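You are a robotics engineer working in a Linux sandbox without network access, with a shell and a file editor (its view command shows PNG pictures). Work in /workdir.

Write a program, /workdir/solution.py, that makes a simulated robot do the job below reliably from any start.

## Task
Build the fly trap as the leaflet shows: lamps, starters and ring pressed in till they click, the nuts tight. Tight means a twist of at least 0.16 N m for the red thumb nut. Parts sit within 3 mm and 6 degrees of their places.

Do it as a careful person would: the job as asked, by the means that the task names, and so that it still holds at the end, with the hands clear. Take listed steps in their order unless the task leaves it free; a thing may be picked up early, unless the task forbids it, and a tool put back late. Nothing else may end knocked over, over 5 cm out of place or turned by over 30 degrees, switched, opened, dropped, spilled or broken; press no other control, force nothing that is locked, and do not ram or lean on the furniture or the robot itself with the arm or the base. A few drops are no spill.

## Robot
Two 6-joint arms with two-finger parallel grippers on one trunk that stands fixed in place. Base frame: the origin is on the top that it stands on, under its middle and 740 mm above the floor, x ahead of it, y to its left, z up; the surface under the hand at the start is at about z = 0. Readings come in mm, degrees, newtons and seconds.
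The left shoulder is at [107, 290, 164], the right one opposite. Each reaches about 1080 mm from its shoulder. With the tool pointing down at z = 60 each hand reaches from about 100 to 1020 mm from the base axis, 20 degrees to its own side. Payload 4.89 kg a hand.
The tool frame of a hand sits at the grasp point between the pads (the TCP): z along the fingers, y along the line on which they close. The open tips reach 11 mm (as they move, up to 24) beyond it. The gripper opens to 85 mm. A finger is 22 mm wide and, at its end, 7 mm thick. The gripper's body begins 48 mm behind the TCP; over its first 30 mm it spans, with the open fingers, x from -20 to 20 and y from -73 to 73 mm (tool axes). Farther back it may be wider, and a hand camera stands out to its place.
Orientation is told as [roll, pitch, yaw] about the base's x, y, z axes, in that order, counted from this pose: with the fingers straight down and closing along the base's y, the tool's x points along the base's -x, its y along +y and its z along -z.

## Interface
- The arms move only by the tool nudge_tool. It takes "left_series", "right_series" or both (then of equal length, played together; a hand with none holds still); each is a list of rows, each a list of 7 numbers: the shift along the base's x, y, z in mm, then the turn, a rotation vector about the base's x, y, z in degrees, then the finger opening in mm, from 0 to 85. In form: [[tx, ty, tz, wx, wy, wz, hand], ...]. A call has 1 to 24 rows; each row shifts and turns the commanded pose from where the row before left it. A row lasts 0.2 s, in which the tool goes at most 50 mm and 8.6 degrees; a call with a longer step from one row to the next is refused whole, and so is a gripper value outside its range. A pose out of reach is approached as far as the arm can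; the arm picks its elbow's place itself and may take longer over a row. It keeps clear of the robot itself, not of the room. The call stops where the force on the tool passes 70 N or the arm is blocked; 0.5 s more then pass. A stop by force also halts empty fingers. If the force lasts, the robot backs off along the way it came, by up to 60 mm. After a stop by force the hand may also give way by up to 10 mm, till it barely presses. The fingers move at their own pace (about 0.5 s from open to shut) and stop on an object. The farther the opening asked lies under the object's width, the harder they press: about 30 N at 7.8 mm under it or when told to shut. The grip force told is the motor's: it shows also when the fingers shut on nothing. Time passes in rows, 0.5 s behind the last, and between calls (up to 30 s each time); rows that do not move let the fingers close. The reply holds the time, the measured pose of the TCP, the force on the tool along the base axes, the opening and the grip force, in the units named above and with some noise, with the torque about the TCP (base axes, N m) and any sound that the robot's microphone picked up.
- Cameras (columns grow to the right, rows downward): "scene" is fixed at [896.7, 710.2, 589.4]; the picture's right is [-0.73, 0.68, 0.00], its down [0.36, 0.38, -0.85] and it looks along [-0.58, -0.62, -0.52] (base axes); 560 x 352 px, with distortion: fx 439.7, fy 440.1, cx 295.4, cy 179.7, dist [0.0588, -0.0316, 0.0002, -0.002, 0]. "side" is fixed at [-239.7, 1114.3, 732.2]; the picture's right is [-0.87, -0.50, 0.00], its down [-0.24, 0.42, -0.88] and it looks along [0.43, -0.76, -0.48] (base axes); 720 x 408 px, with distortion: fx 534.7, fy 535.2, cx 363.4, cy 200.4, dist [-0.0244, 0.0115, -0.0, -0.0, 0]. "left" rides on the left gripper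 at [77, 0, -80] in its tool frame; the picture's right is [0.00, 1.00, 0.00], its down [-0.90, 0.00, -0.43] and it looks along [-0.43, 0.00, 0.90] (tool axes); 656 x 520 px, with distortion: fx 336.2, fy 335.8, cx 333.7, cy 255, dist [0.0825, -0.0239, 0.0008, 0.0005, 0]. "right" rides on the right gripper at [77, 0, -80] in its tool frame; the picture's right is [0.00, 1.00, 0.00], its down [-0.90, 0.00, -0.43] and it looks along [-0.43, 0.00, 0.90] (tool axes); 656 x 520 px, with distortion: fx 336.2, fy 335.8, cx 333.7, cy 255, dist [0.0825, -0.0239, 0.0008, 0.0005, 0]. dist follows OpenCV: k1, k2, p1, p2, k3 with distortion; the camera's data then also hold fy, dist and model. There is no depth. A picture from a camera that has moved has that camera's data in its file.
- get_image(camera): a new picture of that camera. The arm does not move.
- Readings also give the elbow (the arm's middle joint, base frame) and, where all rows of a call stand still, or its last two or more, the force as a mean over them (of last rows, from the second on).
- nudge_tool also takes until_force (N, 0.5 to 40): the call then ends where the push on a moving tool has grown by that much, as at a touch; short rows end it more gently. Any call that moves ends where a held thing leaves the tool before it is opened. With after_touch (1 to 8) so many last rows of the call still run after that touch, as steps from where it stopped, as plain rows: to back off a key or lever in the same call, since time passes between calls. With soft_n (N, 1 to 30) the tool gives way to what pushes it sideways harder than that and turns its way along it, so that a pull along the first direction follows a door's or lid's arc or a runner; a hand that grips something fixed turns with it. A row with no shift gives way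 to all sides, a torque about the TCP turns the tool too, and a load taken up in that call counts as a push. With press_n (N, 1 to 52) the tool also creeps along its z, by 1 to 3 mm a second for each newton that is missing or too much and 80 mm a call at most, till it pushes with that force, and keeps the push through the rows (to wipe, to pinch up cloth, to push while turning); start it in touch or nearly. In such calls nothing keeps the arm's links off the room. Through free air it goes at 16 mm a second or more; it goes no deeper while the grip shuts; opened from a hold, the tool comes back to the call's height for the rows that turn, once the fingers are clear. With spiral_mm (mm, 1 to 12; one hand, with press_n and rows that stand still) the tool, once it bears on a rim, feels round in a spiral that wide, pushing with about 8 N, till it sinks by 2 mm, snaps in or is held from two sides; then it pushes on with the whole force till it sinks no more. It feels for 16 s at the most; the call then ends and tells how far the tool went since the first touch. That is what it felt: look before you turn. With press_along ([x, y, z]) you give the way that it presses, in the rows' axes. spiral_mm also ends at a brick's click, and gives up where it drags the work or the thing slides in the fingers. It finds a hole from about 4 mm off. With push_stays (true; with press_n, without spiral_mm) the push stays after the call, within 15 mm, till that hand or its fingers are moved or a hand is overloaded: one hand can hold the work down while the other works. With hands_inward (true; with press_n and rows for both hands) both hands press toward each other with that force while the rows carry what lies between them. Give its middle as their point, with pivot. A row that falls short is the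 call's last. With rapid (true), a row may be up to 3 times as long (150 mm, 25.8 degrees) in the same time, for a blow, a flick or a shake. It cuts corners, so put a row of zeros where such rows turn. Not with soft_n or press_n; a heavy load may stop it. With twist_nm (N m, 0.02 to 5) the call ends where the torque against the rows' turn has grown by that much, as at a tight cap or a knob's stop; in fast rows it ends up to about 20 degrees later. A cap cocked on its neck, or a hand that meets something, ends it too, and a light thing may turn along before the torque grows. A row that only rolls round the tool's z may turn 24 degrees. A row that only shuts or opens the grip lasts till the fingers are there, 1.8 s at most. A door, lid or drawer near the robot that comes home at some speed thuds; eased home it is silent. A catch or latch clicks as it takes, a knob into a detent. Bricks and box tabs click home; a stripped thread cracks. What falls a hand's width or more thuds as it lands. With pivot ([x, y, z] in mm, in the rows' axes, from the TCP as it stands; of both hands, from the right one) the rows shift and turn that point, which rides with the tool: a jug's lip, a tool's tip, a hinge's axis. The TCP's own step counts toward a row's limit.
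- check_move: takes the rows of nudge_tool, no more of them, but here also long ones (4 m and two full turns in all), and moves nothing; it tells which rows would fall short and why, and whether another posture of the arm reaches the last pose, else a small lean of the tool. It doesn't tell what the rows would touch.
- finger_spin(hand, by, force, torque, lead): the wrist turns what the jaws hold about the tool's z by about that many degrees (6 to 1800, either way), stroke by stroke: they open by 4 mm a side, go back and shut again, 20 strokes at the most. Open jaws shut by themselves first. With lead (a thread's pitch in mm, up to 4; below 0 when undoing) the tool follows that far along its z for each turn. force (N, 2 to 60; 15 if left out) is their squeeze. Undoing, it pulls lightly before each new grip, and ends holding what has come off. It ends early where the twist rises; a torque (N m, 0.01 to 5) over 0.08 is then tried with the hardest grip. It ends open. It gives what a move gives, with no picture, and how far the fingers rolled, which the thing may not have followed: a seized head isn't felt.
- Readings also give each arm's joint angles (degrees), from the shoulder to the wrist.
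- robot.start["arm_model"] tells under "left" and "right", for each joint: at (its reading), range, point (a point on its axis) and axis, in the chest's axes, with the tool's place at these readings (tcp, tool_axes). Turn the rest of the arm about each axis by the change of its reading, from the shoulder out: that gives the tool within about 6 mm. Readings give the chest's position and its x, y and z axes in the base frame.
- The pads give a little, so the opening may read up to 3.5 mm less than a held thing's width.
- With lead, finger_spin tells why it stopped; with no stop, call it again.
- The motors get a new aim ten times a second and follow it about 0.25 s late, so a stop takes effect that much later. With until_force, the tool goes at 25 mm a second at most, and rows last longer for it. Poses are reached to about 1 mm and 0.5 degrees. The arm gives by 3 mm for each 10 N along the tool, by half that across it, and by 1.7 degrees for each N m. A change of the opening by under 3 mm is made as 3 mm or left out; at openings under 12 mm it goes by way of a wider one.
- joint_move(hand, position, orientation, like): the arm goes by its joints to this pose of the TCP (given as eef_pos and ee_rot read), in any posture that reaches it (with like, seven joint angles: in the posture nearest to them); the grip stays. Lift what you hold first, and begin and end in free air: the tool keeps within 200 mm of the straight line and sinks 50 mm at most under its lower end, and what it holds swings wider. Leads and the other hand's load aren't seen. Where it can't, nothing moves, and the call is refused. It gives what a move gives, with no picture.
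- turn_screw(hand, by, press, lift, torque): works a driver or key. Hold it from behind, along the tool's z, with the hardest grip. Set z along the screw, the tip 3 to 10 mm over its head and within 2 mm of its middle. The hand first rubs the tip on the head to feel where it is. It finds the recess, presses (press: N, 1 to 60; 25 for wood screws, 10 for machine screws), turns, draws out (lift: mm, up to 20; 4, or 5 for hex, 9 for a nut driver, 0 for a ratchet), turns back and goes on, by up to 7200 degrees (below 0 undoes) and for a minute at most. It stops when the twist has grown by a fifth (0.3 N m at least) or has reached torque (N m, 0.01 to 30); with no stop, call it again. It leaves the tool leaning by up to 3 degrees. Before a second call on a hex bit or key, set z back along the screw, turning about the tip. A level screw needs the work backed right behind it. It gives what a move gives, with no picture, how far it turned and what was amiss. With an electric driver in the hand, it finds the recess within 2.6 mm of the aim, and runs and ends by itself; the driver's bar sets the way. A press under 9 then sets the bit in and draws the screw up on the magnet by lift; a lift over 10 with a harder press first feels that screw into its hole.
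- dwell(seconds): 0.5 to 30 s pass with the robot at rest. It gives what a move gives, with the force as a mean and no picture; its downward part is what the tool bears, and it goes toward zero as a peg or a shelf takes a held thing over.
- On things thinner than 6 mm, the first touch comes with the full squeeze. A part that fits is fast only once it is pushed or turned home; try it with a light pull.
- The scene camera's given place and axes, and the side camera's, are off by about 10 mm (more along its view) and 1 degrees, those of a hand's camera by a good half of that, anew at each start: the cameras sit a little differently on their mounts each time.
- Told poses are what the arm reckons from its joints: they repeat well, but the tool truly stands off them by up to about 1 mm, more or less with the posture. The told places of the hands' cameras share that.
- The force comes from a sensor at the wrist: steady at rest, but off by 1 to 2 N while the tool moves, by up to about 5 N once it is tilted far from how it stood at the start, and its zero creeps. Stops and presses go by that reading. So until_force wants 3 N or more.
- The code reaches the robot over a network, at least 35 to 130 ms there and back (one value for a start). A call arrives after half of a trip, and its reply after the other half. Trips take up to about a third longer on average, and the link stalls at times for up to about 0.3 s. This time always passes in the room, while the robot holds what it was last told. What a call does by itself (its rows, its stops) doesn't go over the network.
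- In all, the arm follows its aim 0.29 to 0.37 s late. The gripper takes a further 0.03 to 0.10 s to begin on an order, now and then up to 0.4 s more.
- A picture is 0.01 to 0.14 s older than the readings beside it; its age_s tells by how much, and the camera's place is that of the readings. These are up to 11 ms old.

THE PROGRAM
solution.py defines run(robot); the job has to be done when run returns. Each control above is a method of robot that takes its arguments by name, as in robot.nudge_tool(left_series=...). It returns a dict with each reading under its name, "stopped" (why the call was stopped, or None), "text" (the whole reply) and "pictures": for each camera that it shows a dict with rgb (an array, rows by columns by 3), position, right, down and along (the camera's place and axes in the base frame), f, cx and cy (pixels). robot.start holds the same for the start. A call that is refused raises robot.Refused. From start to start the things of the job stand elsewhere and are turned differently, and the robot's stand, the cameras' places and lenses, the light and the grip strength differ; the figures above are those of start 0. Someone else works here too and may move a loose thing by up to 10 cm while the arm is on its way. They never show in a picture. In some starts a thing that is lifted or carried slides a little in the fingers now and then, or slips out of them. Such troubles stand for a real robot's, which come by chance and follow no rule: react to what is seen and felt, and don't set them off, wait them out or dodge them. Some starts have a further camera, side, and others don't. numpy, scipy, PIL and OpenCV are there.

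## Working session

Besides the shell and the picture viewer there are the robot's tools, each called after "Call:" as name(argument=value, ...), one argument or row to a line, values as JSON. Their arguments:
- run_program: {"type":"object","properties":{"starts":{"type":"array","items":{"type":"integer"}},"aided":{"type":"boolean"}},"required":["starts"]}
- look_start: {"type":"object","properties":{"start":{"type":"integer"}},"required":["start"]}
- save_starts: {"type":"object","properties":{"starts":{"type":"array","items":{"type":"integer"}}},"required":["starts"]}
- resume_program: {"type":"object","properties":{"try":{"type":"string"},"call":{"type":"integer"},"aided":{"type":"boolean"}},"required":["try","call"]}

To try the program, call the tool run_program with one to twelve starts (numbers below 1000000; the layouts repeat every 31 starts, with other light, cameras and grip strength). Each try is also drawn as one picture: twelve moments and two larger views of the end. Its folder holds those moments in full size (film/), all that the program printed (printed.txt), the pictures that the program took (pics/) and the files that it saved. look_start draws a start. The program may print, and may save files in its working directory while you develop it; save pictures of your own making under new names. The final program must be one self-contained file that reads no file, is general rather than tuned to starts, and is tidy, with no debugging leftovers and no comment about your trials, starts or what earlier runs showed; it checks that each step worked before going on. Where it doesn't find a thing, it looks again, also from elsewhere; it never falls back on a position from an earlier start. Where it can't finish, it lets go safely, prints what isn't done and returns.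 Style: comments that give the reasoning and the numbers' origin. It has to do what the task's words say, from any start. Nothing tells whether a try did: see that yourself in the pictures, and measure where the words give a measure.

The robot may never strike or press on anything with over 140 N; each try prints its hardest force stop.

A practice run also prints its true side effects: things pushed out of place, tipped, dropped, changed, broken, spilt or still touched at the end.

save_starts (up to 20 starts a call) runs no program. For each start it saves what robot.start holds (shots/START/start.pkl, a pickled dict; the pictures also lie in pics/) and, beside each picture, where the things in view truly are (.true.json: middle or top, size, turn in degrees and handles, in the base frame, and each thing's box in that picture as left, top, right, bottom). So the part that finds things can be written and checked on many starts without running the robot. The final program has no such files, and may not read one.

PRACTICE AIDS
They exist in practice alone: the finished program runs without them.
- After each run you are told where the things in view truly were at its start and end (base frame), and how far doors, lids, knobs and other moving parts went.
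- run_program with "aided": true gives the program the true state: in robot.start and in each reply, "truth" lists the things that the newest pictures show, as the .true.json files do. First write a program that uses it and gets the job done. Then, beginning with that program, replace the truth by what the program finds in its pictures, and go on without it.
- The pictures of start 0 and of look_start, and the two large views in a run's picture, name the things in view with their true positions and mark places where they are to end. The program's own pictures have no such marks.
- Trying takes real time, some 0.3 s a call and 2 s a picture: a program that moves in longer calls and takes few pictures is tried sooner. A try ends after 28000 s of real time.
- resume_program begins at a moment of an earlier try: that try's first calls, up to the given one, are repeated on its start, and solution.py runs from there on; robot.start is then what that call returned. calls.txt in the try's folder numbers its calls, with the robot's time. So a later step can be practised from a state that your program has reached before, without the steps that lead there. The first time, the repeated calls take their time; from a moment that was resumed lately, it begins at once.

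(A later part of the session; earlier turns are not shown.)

Call:
run_program(
  starts=[49,50,51,78,79,101,102,103,105,106,107,108],
)

```text
start 49: the program ran to its end; ended at 2133 s after 909 calls; force stops 0; side effects: none; picture: runs/046_start49/film.png
truly, at the start (base frame, mm): wide grille middle [431.0, 263.0, 59.0], turned -88.0 degrees; narrow grille middle [357.0, 320.0, 59.0], turned -88.0 degrees; wide grille middle [467.0, 264.0, 59.0], turned -88.0 degrees; narrow grille middle [362.0, 198.0, 59.0], turned -88.0 degrees; yellow trap card middle [395.0, 261.0, 59.0], turned -88.0 degrees; grooved post middle [285.0, 390.0, 72.0], turned -90.0 degrees; grooved post middle [285.0, 354.0, 72.0], turned -90.0 degrees; grooved post middle [285.0, 318.0, 72.0], turned -90.0 degrees; grooved post middle [285.0, 282.0, 72.0], turned -90.0 degrees; fly trap roof middle [391.0, -280.0, 12.0], turned -94.0 degrees; orange catch tray middle [222.0, -237.0, 10.0], turned -93.0 degrees; blue lamp middle [165.0, 57.0, 8.0], turned 152.0 degrees; lamp starter middle [164.0, -76.0, 11.0], turned -9.0 degrees; blue lamp middle [614.0, 15.0, 8.0], turned 27.0 degrees; lamp starter middle [179.0, 207.0, 11.0], turned 62.0 degrees; red thumb nut middle [356.0, -461.0, 8.0], turned -79.0 degrees
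truly, at the end (base frame, mm): wide grille middle [377.0, 0.0, 98.0], turned 89.0 degrees; narrow grille middle [324.0, 93.0, 98.0], turned 179.0 degrees; wide grille middle [271.0, -1.0, 98.0], turned -90.0 degrees; narrow grille middle [323.0, -94.0, 98.0], turned 180.0 degrees; yellow trap card middle [351.0, 0.0, 86.0], turned -91.0 degrees; grooved post middle [270.0, -93.0, 97.0], turned 89.0 degrees; grooved post middle [271.0, 93.0, 97.0], turned -89.0 degrees; grooved post middle [376.0, -94.0, 97.0], turned -179.0 degrees; grooved post middle [377.0, 93.0, 97.0], turned -91.0 degrees; fly trap roof middle [324.0, 0.0, 164.0], turned -91.0 degrees; orange catch tray middle [281.0, 0.0, 16.0], turned -91.0 degrees; blue lamp middle [315.0, 27.0, 86.0], turned -91.0 degrees; lamp starter middle [314.0, -66.0, 55.0], turned -2.0 degrees; blue lamp middle [315.0, -27.0, 86.0], turned -91.0 degrees; lamp starter middle [316.0, 66.0, 55.0], turned -2.0 degrees; red thumb nut middle [375.0, -94.0, 165.0], turned 14.0 degrees
lamp: the fingers did not close on the lamp
lamp: the lamp is not where it was
The fly trap is built.

start 50: the program ran to its end; ended at 2083 s after 909 calls; force stops 0; side effects: none; picture: runs/046_start50/film.png
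truly, at the start (base frame, mm): wide grille middle [498.0, 414.0, 59.0], turned -103.0 degrees; narrow grille middle [442.0, 490.0, 59.0], turned -103.0 degrees; wide grille middle [534.0, 406.0, 59.0], turned -103.0 degrees; narrow grille middle [415.0, 371.0, 59.0], turned -103.0 degrees; yellow trap card middle [463.0, 422.0, 59.0], turned -103.0 degrees; grooved post middle [334.0, 464.0, 72.0], turned -88.0 degrees; grooved post middle [335.0, 428.0, 72.0], turned -88.0 degrees; grooved post middle [337.0, 392.0, 72.0], turned -88.0 degrees; grooved post middle [338.0, 357.0, 72.0], turned -88.0 degrees; fly trap roof middle [369.0, -140.0, 12.0], turned -90.0 degrees; orange catch tray middle [153.0, -30.0, 10.0], turned -29.0 degrees; blue lamp middle [214.0, 290.0, 8.0], turned 15.0 degrees; lamp starter middle [208.0, 155.0, 11.0], turned -32.0 degrees; blue lamp middle [123.0, 153.0, 8.0], turned 27.0 degrees; lamp starter middle [227.0, 349.0, 11.0], turned 59.0 degrees; red thumb nut middle [319.0, -388.0, 8.0], turned -77.0 degrees
truly, at the end (base frame, mm): wide grille middle [427.0, 100.0, 98.0], turned 90.0 degrees; narrow grille middle [375.0, 193.0, 98.0], turned 180.0 degrees; wide grille middle [321.0, 100.0, 98.0], turned 90.0 degrees; narrow grille middle [374.0, 7.0, 98.0], turned 180.0 degrees; yellow trap card middle [402.0, 100.0, 86.0], turned 90.0 degrees; grooved post middle [321.0, 8.0, 97.0], turned 179.0 degrees; grooved post middle [321.0, 193.0, 97.0], turned -180.0 degrees; grooved post middle [427.0, 7.0, 97.0], turned 180.0 degrees; grooved post middle [427.0, 193.0, 97.0], turned 0.0 degrees; fly trap roof middle [373.0, 100.0, 164.0], turned -90.0 degrees; orange catch tray middle [330.0, 100.0, 16.0], turned -90.0 degrees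; blue lamp middle [365.0, 73.0, 86.0], turned 90.0 degrees; lamp starter middle [366.0, 166.0, 55.0], turned 17.0 degrees; blue lamp middle [365.0, 127.0, 86.0], turned 90.0 degrees; lamp starter middle [365.0, 34.0, 55.0], turned 169.0 degrees; red thumb nut middle [427.0, 193.0, 165.0], turned -14.0 degrees
nut: the left arm did not arrive (out of reach)
The fly trap is built.

start 51: the program ran to its end; ended at 2083 s after 913 calls; force stops 0; side effects: none; picture: runs/046_start51/film.png
truly, at the start (base frame, mm): wide grille middle [430.0, 184.0, 59.0], turned -90.0 degrees; narrow grille middle [358.0, 245.0, 59.0], turned -90.0 degrees; wide grille middle [466.0, 183.0, 59.0], turned -90.0 degrees; narrow grille middle [357.0, 123.0, 59.0], turned -90.0 degrees; yellow trap card middle [394.0, 184.0, 59.0], turned -90.0 degrees; grooved post middle [300.0, 325.0, 72.0], turned -93.0 degrees; grooved post middle [298.0, 289.0, 72.0], turned -93.0 degrees; grooved post middle [296.0, 253.0, 72.0], turned -93.0 degrees; grooved post middle [294.0, 217.0, 72.0], turned -93.0 degrees; fly trap roof middle [399.0, -427.0, 12.0], turned -86.0 degrees; orange catch tray middle [180.0, -274.0, 10.0], turned -172.0 degrees; blue lamp middle [515.0, -35.0, 8.0], turned 18.0 degrees; lamp starter middle [555.0, 79.0, 11.0], turned -11.0 degrees; blue lamp middle [581.0, 236.0, 8.0], turned 98.0 degrees; lamp starter middle [146.0, 194.0, 11.0], turned -75.0 degrees; red thumb nut middle [127.0, -59.0, 8.0], turned -49.0 degrees
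truly, at the end (base frame, mm): wide grille middle [377.0, -99.0, 98.0], turned -90.0 degrees; narrow grille middle [324.0, -8.0, 98.0], turned -179.0 degrees; wide grille middle [271.0, -102.0, 98.0], turned -90.0 degrees; narrow grille middle [325.0, -194.0, 98.0], turned -179.0 degrees; yellow trap card middle [348.0, -99.0, 86.0], turned -90.0 degrees; grooved post middle [271.0, -194.0, 97.0], turned -180.0 degrees; grooved post middle [270.0, -8.0, 97.0], turned -89.0 degrees; grooved post middle [377.0, -193.0, 97.0], turned -179.0 degrees; grooved post middle [376.0, -7.0, 97.0], turned -180.0 degrees; fly trap roof middle [324.0, -100.0, 164.0], turned 90.0 degrees; orange catch tray middle [281.0, -101.0, 16.0], turned -89.0 degrees; blue lamp middle [315.0, -73.0, 86.0], turned 91.0 degrees; lamp starter middle [316.0, -166.0, 55.0], turned 179.0 degrees; blue lamp middle [315.0, -127.0, 86.0], turned -90.0 degrees; lamp starter middle [315.0, -34.0, 55.0], turned -178.0 degrees; red thumb nut middle [375.0, -7.0, 165.0], turned 42.0 degrees
The fly trap is built.

start 78: the program ran to its end; ended at 2348 s after 1084 calls; force stops 0; side effects: none; picture: runs/046_start78/film.png
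truly, at the start (base frame, mm): wide grille middle [445.0, 304.0, 59.0], turned -94.0 degrees; narrow grille middle [377.0, 370.0, 59.0], turned -94.0 degrees; wide grille middle [481.0, 302.0, 59.0], turned -94.0 degrees; narrow grille middle [369.0, 248.0, 59.0], turned -94.0 degrees; yellow trap card middle [409.0, 307.0, 59.0], turned -94.0 degrees; grooved post middle [286.0, 437.0, 72.0], turned -90.0 degrees; grooved post middle [286.0, 401.0, 72.0], turned -90.0 degrees; grooved post middle [286.0, 365.0, 72.0], turned -90.0 degrees; grooved post middle [286.0, 329.0, 72.0], turned -90.0 degrees; fly trap roof middle [393.0, -209.0, 12.0], turned -90.0 degrees; orange catch tray middle [153.0, -267.0, 10.0], turned -108.0 degrees; blue lamp middle [186.0, 77.0, 8.0], turned 164.0 degrees; lamp starter middle [105.0, 85.0, 11.0], turned 34.0 degrees; blue lamp middle [229.0, 537.0, 8.0], turned -98.0 degrees; lamp starter middle [100.0, 276.0, 11.0], turned -54.0 degrees; red thumb nut middle [263.0, -371.0, 8.0], turned -41.0 degrees
truly, at the end (base frame, mm): wide grille middle [376.0, 51.0, 98.0], turned -90.0 degrees; narrow grille middle [323.0, 145.0, 98.0], turned 0.0 degrees; wide grille middle [270.0, 51.0, 98.0], turned -90.0 degrees; narrow grille middle [323.0, -40.0, 98.0], turned -180.0 degrees; yellow trap card middle [351.0, 51.0, 86.0], turned -90.0 degrees; grooved post middle [270.0, -41.0, 97.0], turned 179.0 degrees; grooved post middle [270.0, 145.0, 97.0], turned -179.0 degrees; grooved post middle [376.0, -41.0, 97.0], turned 179.0 degrees; grooved post middle [376.0, 145.0, 97.0], turned -90.0 degrees; fly trap roof middle [323.0, 52.0, 164.0], turned -90.0 degrees; orange catch tray middle [281.0, 51.0, 16.0], turned -90.0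 degrees; blue lamp middle [315.0, 79.0, 86.0], turned 90.0 degrees; lamp starter middle [315.0, 118.0, 55.0], turned 166.0 degrees; blue lamp middle [315.0, 25.0, 86.0], turned -90.0 degrees; lamp starter middle [315.0, -14.0, 55.0], turned -166.0 degrees; red thumb nut middle [270.0, 145.0, 165.0], turned -16.0 degrees
tray: the tray had to be moved first
starter: the starter had to be moved first
starter: the starter had to be moved first
ring: the ring slipped out of the fingers
Stopped: the ring is nowhere to be seen. Not done: ring.

start 79: the program ran to its end; ended at 2184 s after 894 calls; force stops 0; side effects: none; picture: runs/046_start79/film.png
truly, at the start (base frame, mm): wide grille middle [493.0, 358.0, 59.0], turned -80.0 degrees; narrow grille middle [412.0, 406.0, 59.0], turned -80.0 degrees; wide grille middle [529.0, 364.0, 59.0], turned -80.0 degrees; narrow grille middle [433.0, 285.0, 59.0], turned -80.0 degrees; yellow trap card middle [458.0, 352.0, 59.0], turned -80.0 degrees; grooved post middle [339.0, 430.0, 72.0], turned -92.0 degrees; grooved post middle [338.0, 394.0, 72.0], turned -92.0 degrees; grooved post middle [337.0, 358.0, 72.0], turned -92.0 degrees; grooved post middle [336.0, 322.0, 72.0], turned -92.0 degrees; fly trap roof middle [465.0, -225.0, 12.0], turned -90.0 degrees; orange catch tray middle [200.0, 11.0, 10.0], turned -179.0 degrees; blue lamp middle [233.0, 493.0, 8.0], turned 62.0 degrees; lamp starter middle [251.0, 132.0, 11.0], turned 19.0 degrees; blue lamp middle [98.0, 123.0, 8.0], turned 66.0 degrees; lamp starter middle [552.0, 95.0, 11.0], turned -18.0 degrees; red thumb nut middle [298.0, -388.0, 8.0], turned -116.0 degrees
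truly, at the end (base frame, mm): wide grille middle [427.0, 50.0, 98.0], turned -90.0 degrees; narrow grille middle [374.0, 143.0, 98.0], turned 0.0 degrees; wide grille middle [321.0, 50.0, 98.0], turned -90.0 degrees; narrow grille middle [373.0, -43.0, 98.0], turned 0.0 degrees; yellow trap card middle [401.0, 50.0, 86.0], turned 89.0 degrees; grooved post middle [320.0, -42.0, 97.0], turned 87.0 degrees; grooved post middle [321.0, 144.0, 97.0], turned 179.0 degrees; grooved post middle [426.0, -43.0, 97.0], turned 0.0 degrees; grooved post middle [427.0, 143.0, 97.0], turned -89.0 degrees; fly trap roof middle [373.0, 50.0, 164.0], turned -90.0 degrees; orange catch tray middle [329.0, 52.0, 16.0], turned -90.0 degrees; blue lamp middle [365.0, 24.0, 86.0], turned 89.0 degrees; lamp starter middle [365.0, -15.0, 55.0], turned 179.0 degrees; blue lamp middle [365.0, 78.0, 86.0], turned 90.0 degrees; red thumb nut middle [321.0, 144.0, 165.0], turned -78.0 degrees; red thumb nut middle [427.0, 143.0, 165.0], turned 56.0 degrees
lamp: the lamp had to be moved first
The fly trap is built.

start 101: the program ran to its end; ended at 2285 s after 982 calls; force stops 0; side effects: none; picture: runs/046_start101/film.png
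truly, at the start (base frame, mm): wide grille middle [544.0, 329.0, 59.0], turned -83.0 degrees; narrow grille middle [466.0, 381.0, 59.0], turned -83.0 degrees; wide grille middle [580.0, 333.0, 59.0], turned -83.0 degrees; narrow grille middle [480.0, 260.0, 59.0], turned -83.0 degrees; yellow trap card middle [509.0, 325.0, 59.0], turned -83.0 degrees; grooved post middle [346.0, 456.0, 72.0], turned -87.0 degrees; grooved post middle [348.0, 420.0, 72.0], turned -87.0 degrees; grooved post middle [349.0, 384.0, 72.0], turned -87.0 degrees; grooved post middle [351.0, 348.0, 72.0], turned -87.0 degrees; fly trap roof middle [399.0, -225.0, 12.0], turned -82.0 degrees; orange catch tray middle [160.0, -74.0, 10.0], turned -174.0 degrees; blue lamp middle [359.0, 184.0, 8.0], turned -98.0 degrees; lamp starter middle [124.0, 143.0, 11.0], turned 32.0 degrees; blue lamp middle [209.0, 65.0, 8.0], turned 149.0 degrees; lamp starter middle [280.0, 259.0, 11.0], turned -145.0 degrees; red thumb nut middle [247.0, -237.0, 8.0], turned 86.0 degrees
truly, at the end (base frame, mm): wide grille middle [429.0, 55.0, 98.0], turned -91.0 degrees; narrow grille middle [376.0, 148.0, 98.0], turned 0.0 degrees; wide grille middle [323.0, 56.0, 98.0], turned -90.0 degrees; narrow grille middle [374.0, -37.0, 98.0], turned -1.0 degrees; yellow trap card middle [403.0, 55.0, 86.0], turned -91.0 degrees; grooved post middle [321.0, -36.0, 97.0], turned 89.0 degrees; grooved post middle [323.0, 149.0, 97.0], turned 179.0 degrees; grooved post middle [427.0, -38.0, 97.0], turned -1.0 degrees; grooved post middle [429.0, 148.0, 97.0], turned 0.0 degrees; fly trap roof middle [375.0, 56.0, 164.0], turned -91.0 degrees; orange catch tray middle [332.0, 56.0, 16.0], turned -91.0 degrees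; blue lamp middle [367.0, 29.0, 86.0], turned 89.0 degrees; lamp starter middle [367.0, -10.0, 55.0], turned -180.0 degrees; lamp starter middle [368.0, 122.0, 55.0], turned 178.0 degrees; red thumb nut middle [427.0, -37.0, 165.0], turned -42.0 degrees; red thumb nut middle [321.0, -36.0, 165.0], turned -175.0 degrees
lamp: the lamp had to be moved first
lamp: the lamp had to be moved first
post: the post does not go in
ring: the ring can't be made out in the hand
The fly trap is built.

start 102: the program ran to its end; ended at 2197 s after 972 calls; force stops 0; side effects: none; picture: runs/046_start102/film.png
truly, at the start (base frame, mm): wide grille middle [490.0, 176.0, 59.0], turned -90.0 degrees; narrow grille middle [418.0, 237.0, 59.0], turned -90.0 degrees; wide grille middle [526.0, 176.0, 59.0], turned -90.0 degrees; narrow grille middle [418.0, 115.0, 59.0], turned -90.0 degrees; yellow trap card middle [454.0, 176.0, 59.0], turned -90.0 degrees; grooved post middle [361.0, 312.0, 72.0], turned -95.0 degrees; grooved post middle [358.0, 276.0, 72.0], turned -95.0 degrees; grooved post middle [355.0, 240.0, 72.0], turned -95.0 degrees; grooved post middle [352.0, 204.0, 72.0], turned -95.0 degrees; fly trap roof middle [465.0, -375.0, 12.0], turned -90.0 degrees; orange catch tray middle [240.0, -355.0, 10.0], turned -87.0 degrees; blue lamp middle [267.0, -64.0, 8.0], turned 159.0 degrees; lamp starter middle [126.0, 132.0, 11.0], turned -48.0 degrees; blue lamp middle [268.0, 57.0, 8.0], turned -19.0 degrees; lamp starter middle [503.0, -26.0, 11.0], turned 2.0 degrees; red thumb nut middle [296.0, -266.0, 8.0], turned 52.0 degrees
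truly, at the end (base frame, mm): wide grille middle [425.0, -99.0, 98.0], turned -90.0 degrees; narrow grille middle [374.0, -6.0, 98.0], turned 180.0 degrees; wide grille middle [320.0, -99.0, 98.0], turned -90.0 degrees; narrow grille middle [373.0, -193.0, 98.0], turned 180.0 degrees; yellow trap card middle [401.0, -99.0, 86.0], turned -90.0 degrees; grooved post middle [319.0, -192.0, 97.0], turned 179.0 degrees; grooved post middle [320.0, -6.0, 97.0], turned 180.0 degrees; grooved post middle [425.0, -192.0, 97.0], turned 180.0 degrees; grooved post middle [426.0, -6.0, 97.0], turned 180.0 degrees; fly trap roof middle [372.0, -99.0, 164.0], turned 90.0 degrees; orange catch tray middle [331.0, -98.0, 16.0], turned -91.0 degrees; blue lamp middle [365.0, -72.0, 86.0], turned 90.0 degrees; lamp starter middle [365.0, -33.0, 55.0], turned 170.0 degrees; blue lamp middle [365.0, -126.0, 86.0], turned 90.0 degrees; lamp starter middle [364.0, -165.0, 55.0], turned -168.0 degrees; red thumb nut middle [320.0, -6.0, 165.0], turned -32.0 degrees
tray: the tray had to be moved first
starter: the starter had to be moved first
wide grille: the wide grille met something on its way in
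wide grille: the wide grille met something on its way in
The fly trap is built.

start 103: the program ran to its end; ended at 2147 s after 953 calls; force stops 0; side effects: none; picture: runs/046_start103/film.png
truly, at the start (base frame, mm): wide grille middle [465.0, 223.0, 59.0], turned -91.0 degrees; narrow grille middle [394.0, 286.0, 59.0], turned -91.0 degrees; wide grille middle [501.0, 222.0, 59.0], turned -91.0 degrees; narrow grille middle [392.0, 164.0, 59.0], turned -91.0 degrees; yellow trap card middle [429.0, 224.0, 59.0], turned -91.0 degrees; grooved post middle [335.0, 340.0, 72.0], turned -90.0 degrees; grooved post middle [335.0, 304.0, 72.0], turned -90.0 degrees; grooved post middle [335.0, 268.0, 72.0], turned -90.0 degrees; grooved post middle [335.0, 232.0, 72.0], turned -90.0 degrees; fly trap roof middle [452.0, -377.0, 12.0], turned -86.0 degrees; orange catch tray middle [100.0, -129.0, 10.0], turned -136.0 degrees; blue lamp middle [180.0, 62.0, 8.0], turned 6.0 degrees; lamp starter middle [231.0, -20.0, 11.0], turned 91.0 degrees; blue lamp middle [632.0, 142.0, 8.0], turned -161.0 degrees; lamp starter middle [564.0, 165.0, 11.0], turned -69.0 degrees; red thumb nut middle [219.0, -69.0, 8.0], turned -68.0 degrees
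truly, at the end (base frame, mm): wide grille middle [426.0, -49.0, 98.0], turned -90.0 degrees; narrow grille middle [373.0, 44.0, 98.0], turned 180.0 degrees; wide grille middle [321.0, -49.0, 98.0], turned -90.0 degrees; narrow grille middle [373.0, -141.0, 98.0], turned 180.0 degrees; yellow trap card middle [401.0, -50.0, 86.0], turned -90.0 degrees; grooved post middle [320.0, -141.0, 97.0], turned -90.0 degrees; grooved post middle [320.0, 44.0, 97.0], turned -89.0 degrees; grooved post middle [426.0, -142.0, 97.0], turned 179.0 degrees; grooved post middle [426.0, 44.0, 97.0], turned -179.0 degrees; fly trap roof middle [374.0, -49.0, 164.0], turned -90.0 degrees; orange catch tray middle [331.0, -48.0, 16.0], turned -90.0 degrees; blue lamp middle [365.0, -22.0, 86.0], turned 90.0 degrees; lamp starter middle [365.0, 17.0, 55.0], turned 13.0 degrees; blue lamp middle [365.0, -76.0, 86.0], turned -90.0 degrees; lamp starter middle [365.0, -115.0, 55.0], turned -168.0 degrees; red thumb nut middle [320.0, 44.0, 165.0], turned -79.0 degrees
tray: the tray had to be moved first
starter: the starter had to be moved first
card: the card can't be made out in the hand
The fly trap is built.

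start 105: the program ran to its end; ended at 2103 s after 918 calls; force stops 0; side effects: none; picture: runs/046_start105/film.png
truly, at the start (base frame, mm): wide grille middle [477.0, 267.0, 59.0], turned -92.0 degrees; narrow grille middle [407.0, 330.0, 59.0], turned -92.0 degrees; wide grille middle [513.0, 266.0, 59.0], turned -92.0 degrees; narrow grille middle [404.0, 208.0, 59.0], turned -92.0 degrees; yellow trap card middle [441.0, 268.0, 59.0], turned -92.0 degrees; grooved post middle [335.0, 381.0, 72.0], turned -94.0 degrees; grooved post middle [333.0, 345.0, 72.0], turned -94.0 degrees; grooved post middle [330.0, 309.0, 72.0], turned -94.0 degrees; grooved post middle [327.0, 273.0, 72.0], turned -94.0 degrees; fly trap roof middle [395.0, -277.0, 12.0], turned -74.0 degrees; orange catch tray middle [173.0, -57.0, 10.0], turned -63.0 degrees; blue lamp middle [326.0, 475.0, 8.0], turned 145.0 degrees; lamp starter middle [168.0, 267.0, 11.0], turned -36.0 degrees; blue lamp middle [118.0, 191.0, 8.0], turned -83.0 degrees; lamp starter middle [493.0, 491.0, 11.0], turned 67.0 degrees; red thumb nut middle [247.0, -285.0, 8.0], turned 70.0 degrees
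truly, at the end (base frame, mm): wide grille middle [427.0, 0.0, 98.0], turned 90.0 degrees; narrow grille middle [374.0, 93.0, 98.0], turned 0.0 degrees; wide grille middle [322.0, 0.0, 98.0], turned -90.0 degrees; narrow grille middle [375.0, -91.0, 98.0], turned 180.0 degrees; yellow trap card middle [399.0, 1.0, 86.0], turned -90.0 degrees; grooved post middle [321.0, -92.0, 97.0], turned 90.0 degrees; grooved post middle [321.0, 93.0, 97.0], turned 0.0 degrees; grooved post middle [427.0, -92.0, 97.0], turned 179.0 degrees; grooved post middle [426.0, 93.0, 97.0], turned 180.0 degrees; fly trap roof middle [374.0, 0.0, 164.0], turned -90.0 degrees; orange catch tray middle [330.0, 0.0, 16.0], turned -90.0 degrees; blue lamp middle [366.0, 27.0, 86.0], turned -90.0 degrees; lamp starter middle [366.0, 66.0, 55.0], turned 163.0 degrees; blue lamp middle [366.0, -27.0, 86.0], turned 90.0 degrees; lamp starter middle [366.0, -66.0, 55.0], turned 179.0 degrees; red thumb nut middle [427.0, 93.0, 165.0], turned 109.0 degrees
lamp: the fingers did not close on the lamp
lamp: the lamp is not where it was
The fly trap is built.

start 106: the program ran to its end; ended at 292 s after 203 calls; force stops 0; side effects: none; picture: runs/046_start106/film.png
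truly, at the start (base frame, mm): wide grille middle [423.0, 259.0, 59.0], turned -85.0 degrees; narrow grille middle [346.0, 314.0, 59.0], turned -85.0 degrees; wide grille middle [459.0, 262.0, 59.0], turned -85.0 degrees; narrow grille middle [356.0, 192.0, 59.0], turned -85.0 degrees; yellow trap card middle [387.0, 256.0, 59.0], turned -85.0 degrees; grooved post middle [272.0, 394.0, 72.0], turned -90.0 degrees; grooved post middle [272.0, 358.0, 72.0], turned -90.0 degrees; grooved post middle [272.0, 322.0, 72.0], turned -90.0 degrees; grooved post middle [272.0, 286.0, 72.0], turned -90.0 degrees; fly trap roof middle [411.0, -261.0, 12.0], turned -89.0 degrees; orange catch tray middle [52.0, -292.0, 10.0], turned 82.0 degrees; blue lamp middle [171.0, 94.0, 8.0], turned 137.0 degrees; lamp starter middle [519.0, 243.0, 11.0], turned -33.0 degrees; blue lamp middle [169.0, -23.0, 8.0], turned -97.0 degrees; lamp starter middle [18.0, 175.0, 11.0], turned -93.0 degrees; red thumb nut middle [219.0, -98.0, 8.0], turned 13.0 degrees
truly, at the end (base frame, mm): wide grille middle [423.0, 259.0, 59.0], turned -85.0 degrees; narrow grille middle [346.0, 314.0, 59.0], turned -85.0 degrees; wide grille middle [459.0, 262.0, 59.0], turned -85.0 degrees; narrow grille middle [356.0, 192.0, 59.0], turned -85.0 degrees; yellow trap card middle [387.0, 256.0, 59.0], turned -85.0 degrees; grooved post middle [272.0, 394.0, 72.0], turned -90.0 degrees; grooved post middle [272.0, 358.0, 72.0], turned -90.0 degrees; grooved post middle [272.0, 322.0, 72.0], turned -90.0 degrees; grooved post middle [272.0, 286.0, 72.0], turned -90.0 degrees; fly trap roof middle [411.0, -261.0, 12.0], turned -89.0 degrees; orange catch tray middle [52.0, -292.0, 10.0], turned 82.0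 degrees; blue lamp middle [171.0, 94.0, 8.0], turned 137.0 degrees; lamp starter middle [519.0, 243.0, 11.0], turned -33.0 degrees; blue lamp middle [529.0, 66.0, 8.0], turned -97.0 degrees; lamp starter middle [18.0, 175.0, 11.0], turned -93.0 degrees; red thumb nut middle [219.0, -98.0, 8.0], turned 13.0 degrees
tray: the fingers did not close on the tray
tray: the fingers did not close on the tray
tray: the fingers did not close on the tray
tray: the fingers did not close on the tray
tray: the fingers did not close on the tray
tray: the fingers did not close on the tray
tray: the fingers did not close on the tray
tray: the fingers did not close on the tray
tray: the fingers did not close on the tray
tray: the fingers did not close on the tray
tray: the fingers did not close on the tray
tray: the fingers did not close on the tray
Stopped: the tray did not go in within 12 tries. Not done: tray, lamp, lamp, starter, starter, card, post, post, post, post, wide grille, wide grille, narrow grille, narrow grille, roof, nut, nut, nut, nut, ring.

start 107: the program ran to its end; ended at 2229 s after 981 calls; force stops 0; side effects: none; picture: runs/046_start107/film.png
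truly, at the start (base frame, mm): wide grille middle [537.0, 325.0, 59.0], turned -71.0 degrees; narrow grille middle [449.0, 359.0, 59.0], turned -71.0 degrees; wide grille middle [571.0, 337.0, 59.0], turned -71.0 degrees; narrow grille middle [489.0, 244.0, 59.0], turned -71.0 degrees; yellow trap card middle [503.0, 313.0, 59.0], turned -71.0 degrees; grooved post middle [362.0, 458.0, 72.0], turned -92.0 degrees; grooved post middle [360.0, 422.0, 72.0], turned -92.0 degrees; grooved post middle [359.0, 386.0, 72.0], turned -92.0 degrees; grooved post middle [357.0, 350.0, 72.0], turned -92.0 degrees; fly trap roof middle [465.0, -225.0, 12.0], turned -90.0 degrees; orange catch tray middle [257.0, -243.0, 10.0], turned 91.0 degrees; blue lamp middle [505.0, 45.0, 8.0], turned -150.0 degrees; lamp starter middle [608.0, 72.0, 11.0], turned -73.0 degrees; blue lamp middle [263.0, 277.0, 8.0], turned 166.0 degrees; lamp starter middle [177.0, 22.0, 11.0], turned 121.0 degrees; red thumb nut middle [146.0, -191.0, 8.0], turned -117.0 degrees
truly, at the end (base frame, mm): wide grille middle [428.0, 50.0, 98.0], turned -90.0 degrees; narrow grille middle [375.0, 143.0, 98.0], turned 0.0 degrees; wide grille middle [322.0, 50.0, 98.0], turned -90.0 degrees; narrow grille middle [375.0, -43.0, 98.0], turned 180.0 degrees; yellow trap card middle [400.0, 51.0, 86.0], turned -90.0 degrees; grooved post middle [322.0, -43.0, 97.0], turned 91.0 degrees; grooved post middle [321.0, 143.0, 97.0], turned 180.0 degrees; grooved post middle [428.0, -43.0, 97.0], turned -179.0 degrees; grooved post middle [427.0, 144.0, 97.0], turned -179.0 degrees; fly trap roof middle [375.0, 51.0, 164.0], turned 90.0 degrees; orange catch tray middle [331.0, 49.0, 16.0], turned -90.0 degrees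; blue lamp middle [366.0, 78.0, 86.0], turned 90.0 degrees; lamp starter middle [367.0, -15.0, 55.0], turned -179.0 degrees; blue lamp middle [367.0, 24.0, 86.0], turned 90.0 degrees; lamp starter middle [366.0, 117.0, 55.0], turned 13.0 degrees; red thumb nut middle [321.0, 143.0, 165.0], turned -78.0 degrees
post: the post slipped out of the fingers
narrow grille: the narrow grille slipped out of the fingers
narrow grille: the narrow grille does not go in
roof: the roof slipped out of the fingers
The fly trap is built.

start 108: the program ran to its end; ended at 2044 s after 883 calls; force stops 0; side effects: none; picture: runs/046_start108/film.png
truly, at the start (base frame, mm): wide grille middle [556.0, 250.0, 59.0], turned -93.0 degrees; narrow grille middle [488.0, 315.0, 59.0], turned -93.0 degrees; wide grille middle [592.0, 248.0, 59.0], turned -93.0 degrees; narrow grille middle [481.0, 193.0, 59.0], turned -93.0 degrees; yellow trap card middle [520.0, 252.0, 59.0], turned -93.0 degrees; grooved post middle [354.0, 462.0, 72.0], turned -76.0 degrees; grooved post middle [363.0, 427.0, 72.0], turned -76.0 degrees; grooved post middle [372.0, 392.0, 72.0], turned -76.0 degrees; grooved post middle [380.0, 357.0, 72.0], turned -76.0 degrees; fly trap roof middle [451.0, -205.0, 12.0], turned -90.0 degrees; orange catch tray middle [202.0, 180.0, 10.0], turned 106.0 degrees; blue lamp middle [265.0, 561.0, 8.0], turned 126.0 degrees; lamp starter middle [251.0, 321.0, 11.0], turned 59.0 degrees; blue lamp middle [551.0, 59.0, 8.0], turned -129.0 degrees; lamp starter middle [248.0, 28.0, 11.0], turned 84.0 degrees; red thumb nut middle [138.0, -327.0, 8.0], turned 140.0 degrees
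truly, at the end (base frame, mm): wide grille middle [426.0, 51.0, 98.0], turned -90.0 degrees; narrow grille middle [374.0, 144.0, 98.0], turned 0.0 degrees; wide grille middle [320.0, 52.0, 98.0], turned -90.0 degrees; narrow grille middle [372.0, -42.0, 98.0], turned 0.0 degrees; yellow trap card middle [401.0, 51.0, 86.0], turned -90.0 degrees; grooved post middle [319.0, -42.0, 97.0], turned 90.0 degrees; grooved post middle [320.0, 144.0, 97.0], turned 0.0 degrees; grooved post middle [426.0, -42.0, 97.0], turned 0.0 degrees; grooved post middle [426.0, 144.0, 97.0], turned 0.0 degrees; fly trap roof middle [373.0, 51.0, 164.0], turned -90.0 degrees; orange catch tray middle [329.0, 51.0, 16.0], turned -91.0 degrees; blue lamp middle [365.0, 24.0, 86.0], turned -90.0 degrees; lamp starter middle [365.0, 117.0, 55.0], turned 1.0 degrees; blue lamp middle [365.0, 78.0, 86.0], turned -90.0 degrees; lamp starter middle [365.0, -15.0, 55.0], turned 12.0 degrees; red thumb nut middle [320.0, -42.0, 165.0], turned 171.0 degrees
The fly trap is built.
```

```bash
cd /workdir && grep -v "STATE\|stop on" runs/046_start106/log.txt | cut -c1-190 | sed -n 1,75p
```

```text
[70 76s c15] wall -640.0 base [323.54   0.91  -0.98] 0.09885374919018601
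[70 76s c15]    roof [ 411. -260.   11.]
[70 76s c15]    easel [ 593. -271.  130.]
[70 76s c15]    panel board [404. 257.  11.]
[70 76s c15]    post board [271. 284.   9.]
[70 76s c15]    tray [  24. -289.   10.]
[70 76s c15]    lamp [171.  95.   8.]
[70 76s c15]    lamp [168. -22.   8.]
[70 76s c15]    starter [518. 243.  10.]
[70 76s c15]    starter [ 16. 175.  10.]
[70 76s c15]    nut [218. -97.   7.]
[70 76s c15]    nut [ 162. -329.    8.]
[70 76s c15]    nut [ 267. -477.    7.]
[70 76s c15]    nut [ 264. -160.    7.]
[70 76s c15]    block [204. 344.  10.]
[70 76s c15]    ring [193. 196.   7.]
[70 76s c15] SEAT 0 tray build_in real 129
[76 97s c15]     fit_resting < look_again [76] [0.94] 281 [0.19 0.17 0.01 0.01 0.04 0.08] 97
[80 104s c16]   picked right 27.4 cost 0.0 F [-0.2 -0.6 -1. ]
[86 118s c16]   set down right [518.3  68.3  76.4]
[95 142s c20]     fit_resting < look_again [95] [0.73] 457 [ 2.1   0.82  0.41 -0.01 -0.02 -0.06] 121
[100 150s c20] build_in:2514 / take:2466 / wrapper:2733 / pick:1759 / grasp:1728
[100 150s c20] PRINT tray: the fingers did not close on the tray
[104 154s c22]     fit_resting < look_again [104] [0.71] 457 [-0.13 -0.06 -0.09 -0.01 -0.01 -0.01] 110
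[109 162s c22] build_in:2514 / take:2466 / wrapper:2733 / pick:1759 / grasp:1728
[109 162s c22] PRINT tray: the fingers did not close on the tray
[113 166s c24]     fit_resting < look_again [113] [0.7] 457 [-0.09 -0.05 -0.12 -0.01 -0.   -0.01] 107
[118 175s c24] build_in:2514 / take:2466 / wrapper:2733 / pick:1759 / grasp:1728
[118 175s c24] PRINT tray: the fingers did not close on the tray
[122 179s c26]     fit_resting < look_again [122] [0.74] 457 [ 0.18  0.3   0.23 -0.01 -0.    0.  ] 121
[127 187s c26] build_in:2514 / take:2466 / wrapper:2733 / pick:1759 / grasp:1728
[127 187s c26] PRINT tray: the fingers did not close on the tray
[131 191s c27]     fit_resting < look_again [131] [0.73] 458 [-0.03  0.04  0.15 -0.01 -0.01 -0.01] 119
[136 199s c28] build_in:2514 / take:2466 / wrapper:2733 / pick:1759 / grasp:1728
[136 199s c28] PRINT tray: the fingers did not close on the tray
[140 203s c29]     fit_resting < look_again [140] [0.7] 457 [-0.04 -0.08 -0.07 -0.01  0.01 -0.01] 108
[145 211s c29] build_in:2514 / take:2466 / wrapper:2733 / pick:1759 / grasp:1728
[145 211s c29] PRINT tray: the fingers did not close on the tray
[149 215s c31]     fit_resting < look_again [149] [0.71] 458 [ 0.1   0.08 -0.17 -0.02 -0.01  0.03] 110
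[154 224s c31] build_in:2514 / take:2466 / wrapper:2733 / pick:1759 / grasp:1728
[154 224s c31] PRINT tray: the fingers did not close on the tray
[158 228s c33]     fit_resting < look_again [158] [0.72] 458 [ 0.01 -0.    0.09  0.   -0.01 -0.05] 114
[163 236s c33] build_in:2514 / take:2466 / wrapper:2733 / pick:1759 / grasp:1728
[163 236s c33] PRINT tray: the fingers did not close on the tray
[167 240s c35]     fit_resting < look_again [167] [0.72] 459 [-0.06  0.02 -0.11 -0.01 -0.01  0.02] 114
[172 248s c35] build_in:2514 / take:2466 / wrapper:2733 / pick:1759 / grasp:1728
[172 248s c35] PRINT tray: the fingers did not close on the tray
[176 252s c37]     fit_resting < look_again [176] [0.73] 457 [-0.03 -0.38 -0.17 -0.   -0.01  0.  ] 118
[181 260s c37] build_in:2514 / take:2466 / wrapper:2733 / pick:1759 / grasp:1728
[181 260s c37] PRINT tray: the fingers did not close on the tray
[185 264s c39]     fit_resting < look_again [185] [0.75] 457 [ 0.08  0.01  0.19 -0.02 -0.01  0.02] 124
[190 272s c39] build_in:2514 / take:2466 / wrapper:2733 / pick:1759 / grasp:1728
[190 272s c39] PRINT tray: the fingers did not close on the tray
[194 276s c41]     fit_resting < look_again [194] [0.76] 457 [-0.03  0.27  0.06 -0.01 -0.01  0.02] 130
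[199 284s c41] build_in:2514 / take:2466 / wrapper:2733 / pick:1759 / grasp:1728
[199 284s c41] PRINT tray: the fingers did not close on the tray
[199 284s c41] PRINT Stopped: the tray did not go in within 12 tries. Not done: tray, lamp, lamp, starter, starter, card, post, post, post, post, wide grille, wide grille, narrow grille, nar
[203 292s c42] END real 423
```

```bash
cd /workdir && grep -v "STATE\|stop on" runs/046_start78/log.txt | cut -c1-190 | sed -n '/SEAT 19/,$p' | head -70
```

```text
[958 2145s c167] SEAT 19 ring build_in real 5022
[965 2157s c169]     fit_resting < look_again [965] [0.91] 106 [ 0.5   0.09  0.02  0.01 -0.01 -0.2 ] 48
[969 2163s c169]   picked right 10.0 cost 1.0 F [-0.7  1.8 -0.3]
[971 2166s c169]   > right nudge_tool ['heard: thud', 'stopped in row 10 (right hand): the held thing left the tool; the comm']
[971 2166s c169] build_in:2520 / wrapper:2733 / hand_over:1850 / travel:1133 / go:1109 / follow:816 / nudge:804
[971 2166s c169] PRINT ring: the ring slipped out of the fingers
[979 2176s c169]     fit_resting < look_again [979] [0.] 51 [0. 0. 0. 0. 0. 0.] -13
[983 2180s c170]     fit_resting < look_again [983] [0.] 50 [0. 0. 0. 0. 0. 0.] -12
[987 2188s c171]     fit_resting < look_again [987] [0.] 52 [0. 0. 0. 0. 0. 0.] -13
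[991 2193s c172]     fit_resting < look_again [991] [0.] 31 [0. 0. 0. 0. 0. 0.] -8
[996 2198s c173]     fit_resting < look_again [996] [0.] 6 [0. 0. 0. 0. 0. 0.] -2
[1000 2203s c174]   found ring [234.04 102.45   7.39] [-0.98  0.   -0.2 ]
[1008 2236s c186]   pushed ring [200.55 215.84   7.39]
[1015 2255s c192]     fit_resting < look_again [1015] [0.] 49 [0. 0. 0. 0. 0. 0.] -12
[1019 2260s c193]     fit_resting < look_again [1019] [0.] 51 [0. 0. 0. 0. 0. 0.] -13
[1023 2266s c194]     fit_resting < look_again [1023] [0.] 54 [0. 0. 0. 0. 0. 0.] -14
[1027 2272s c195]     fit_resting < look_again [1027] [0.] 39 [0. 0. 0. 0. 0. 0.] -10
[1032 2278s c195]     fit_resting < look_again [1032] [0.] 1 [0. 0. 0. 0. 0. 0.] 0
[1036 2282s c196]     fit_resting < look_again [1036] [0.] 44 [0. 0. 0. 0. 0. 0.] -11
[1040 2287s c197]     fit_resting < look_again [1040] [0.] 0 [0. 0. 0. 0. 0. 0.] 0
[1044 2291s c198]     fit_resting < look_again [1044] [0.] 0 [0. 0. 0. 0. 0. 0.] 0
[1048 2296s c199]     fit_resting < look_again [1048] [0.] 49 [0. 0. 0. 0. 0. 0.] -12
[1054 2305s c200]     fit_resting < look_again [1054] [0.] 0 [0. 0. 0. 0. 0. 0.] 0
[1058 2311s c202]     fit_resting < look_again [1058] [0.] 33 [0. 0. 0. 0. 0. 0.] -8
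[1064 2320s c203]     fit_resting < look_again [1064] [0.] 0 [0. 0. 0. 0. 0. 0.] 0
[1070 2328s c205]     fit_resting < look_again [1070] [0.] 0 [0. 0. 0. 0. 0. 0.] 0
[1074 2334s c206]     fit_resting < look_again [1074] [0.] 47 [0. 0. 0. 0. 0. 0.] -12
[1080 2343s c208]     fit_resting < look_again [1080] [0.] 41 [0. 0. 0. 0. 0. 0.] -10
[1080 2343s c208] PRINT Stopped: the ring is nowhere to be seen. Not done: ring.
[1084 2348s c208] END real 5367
```

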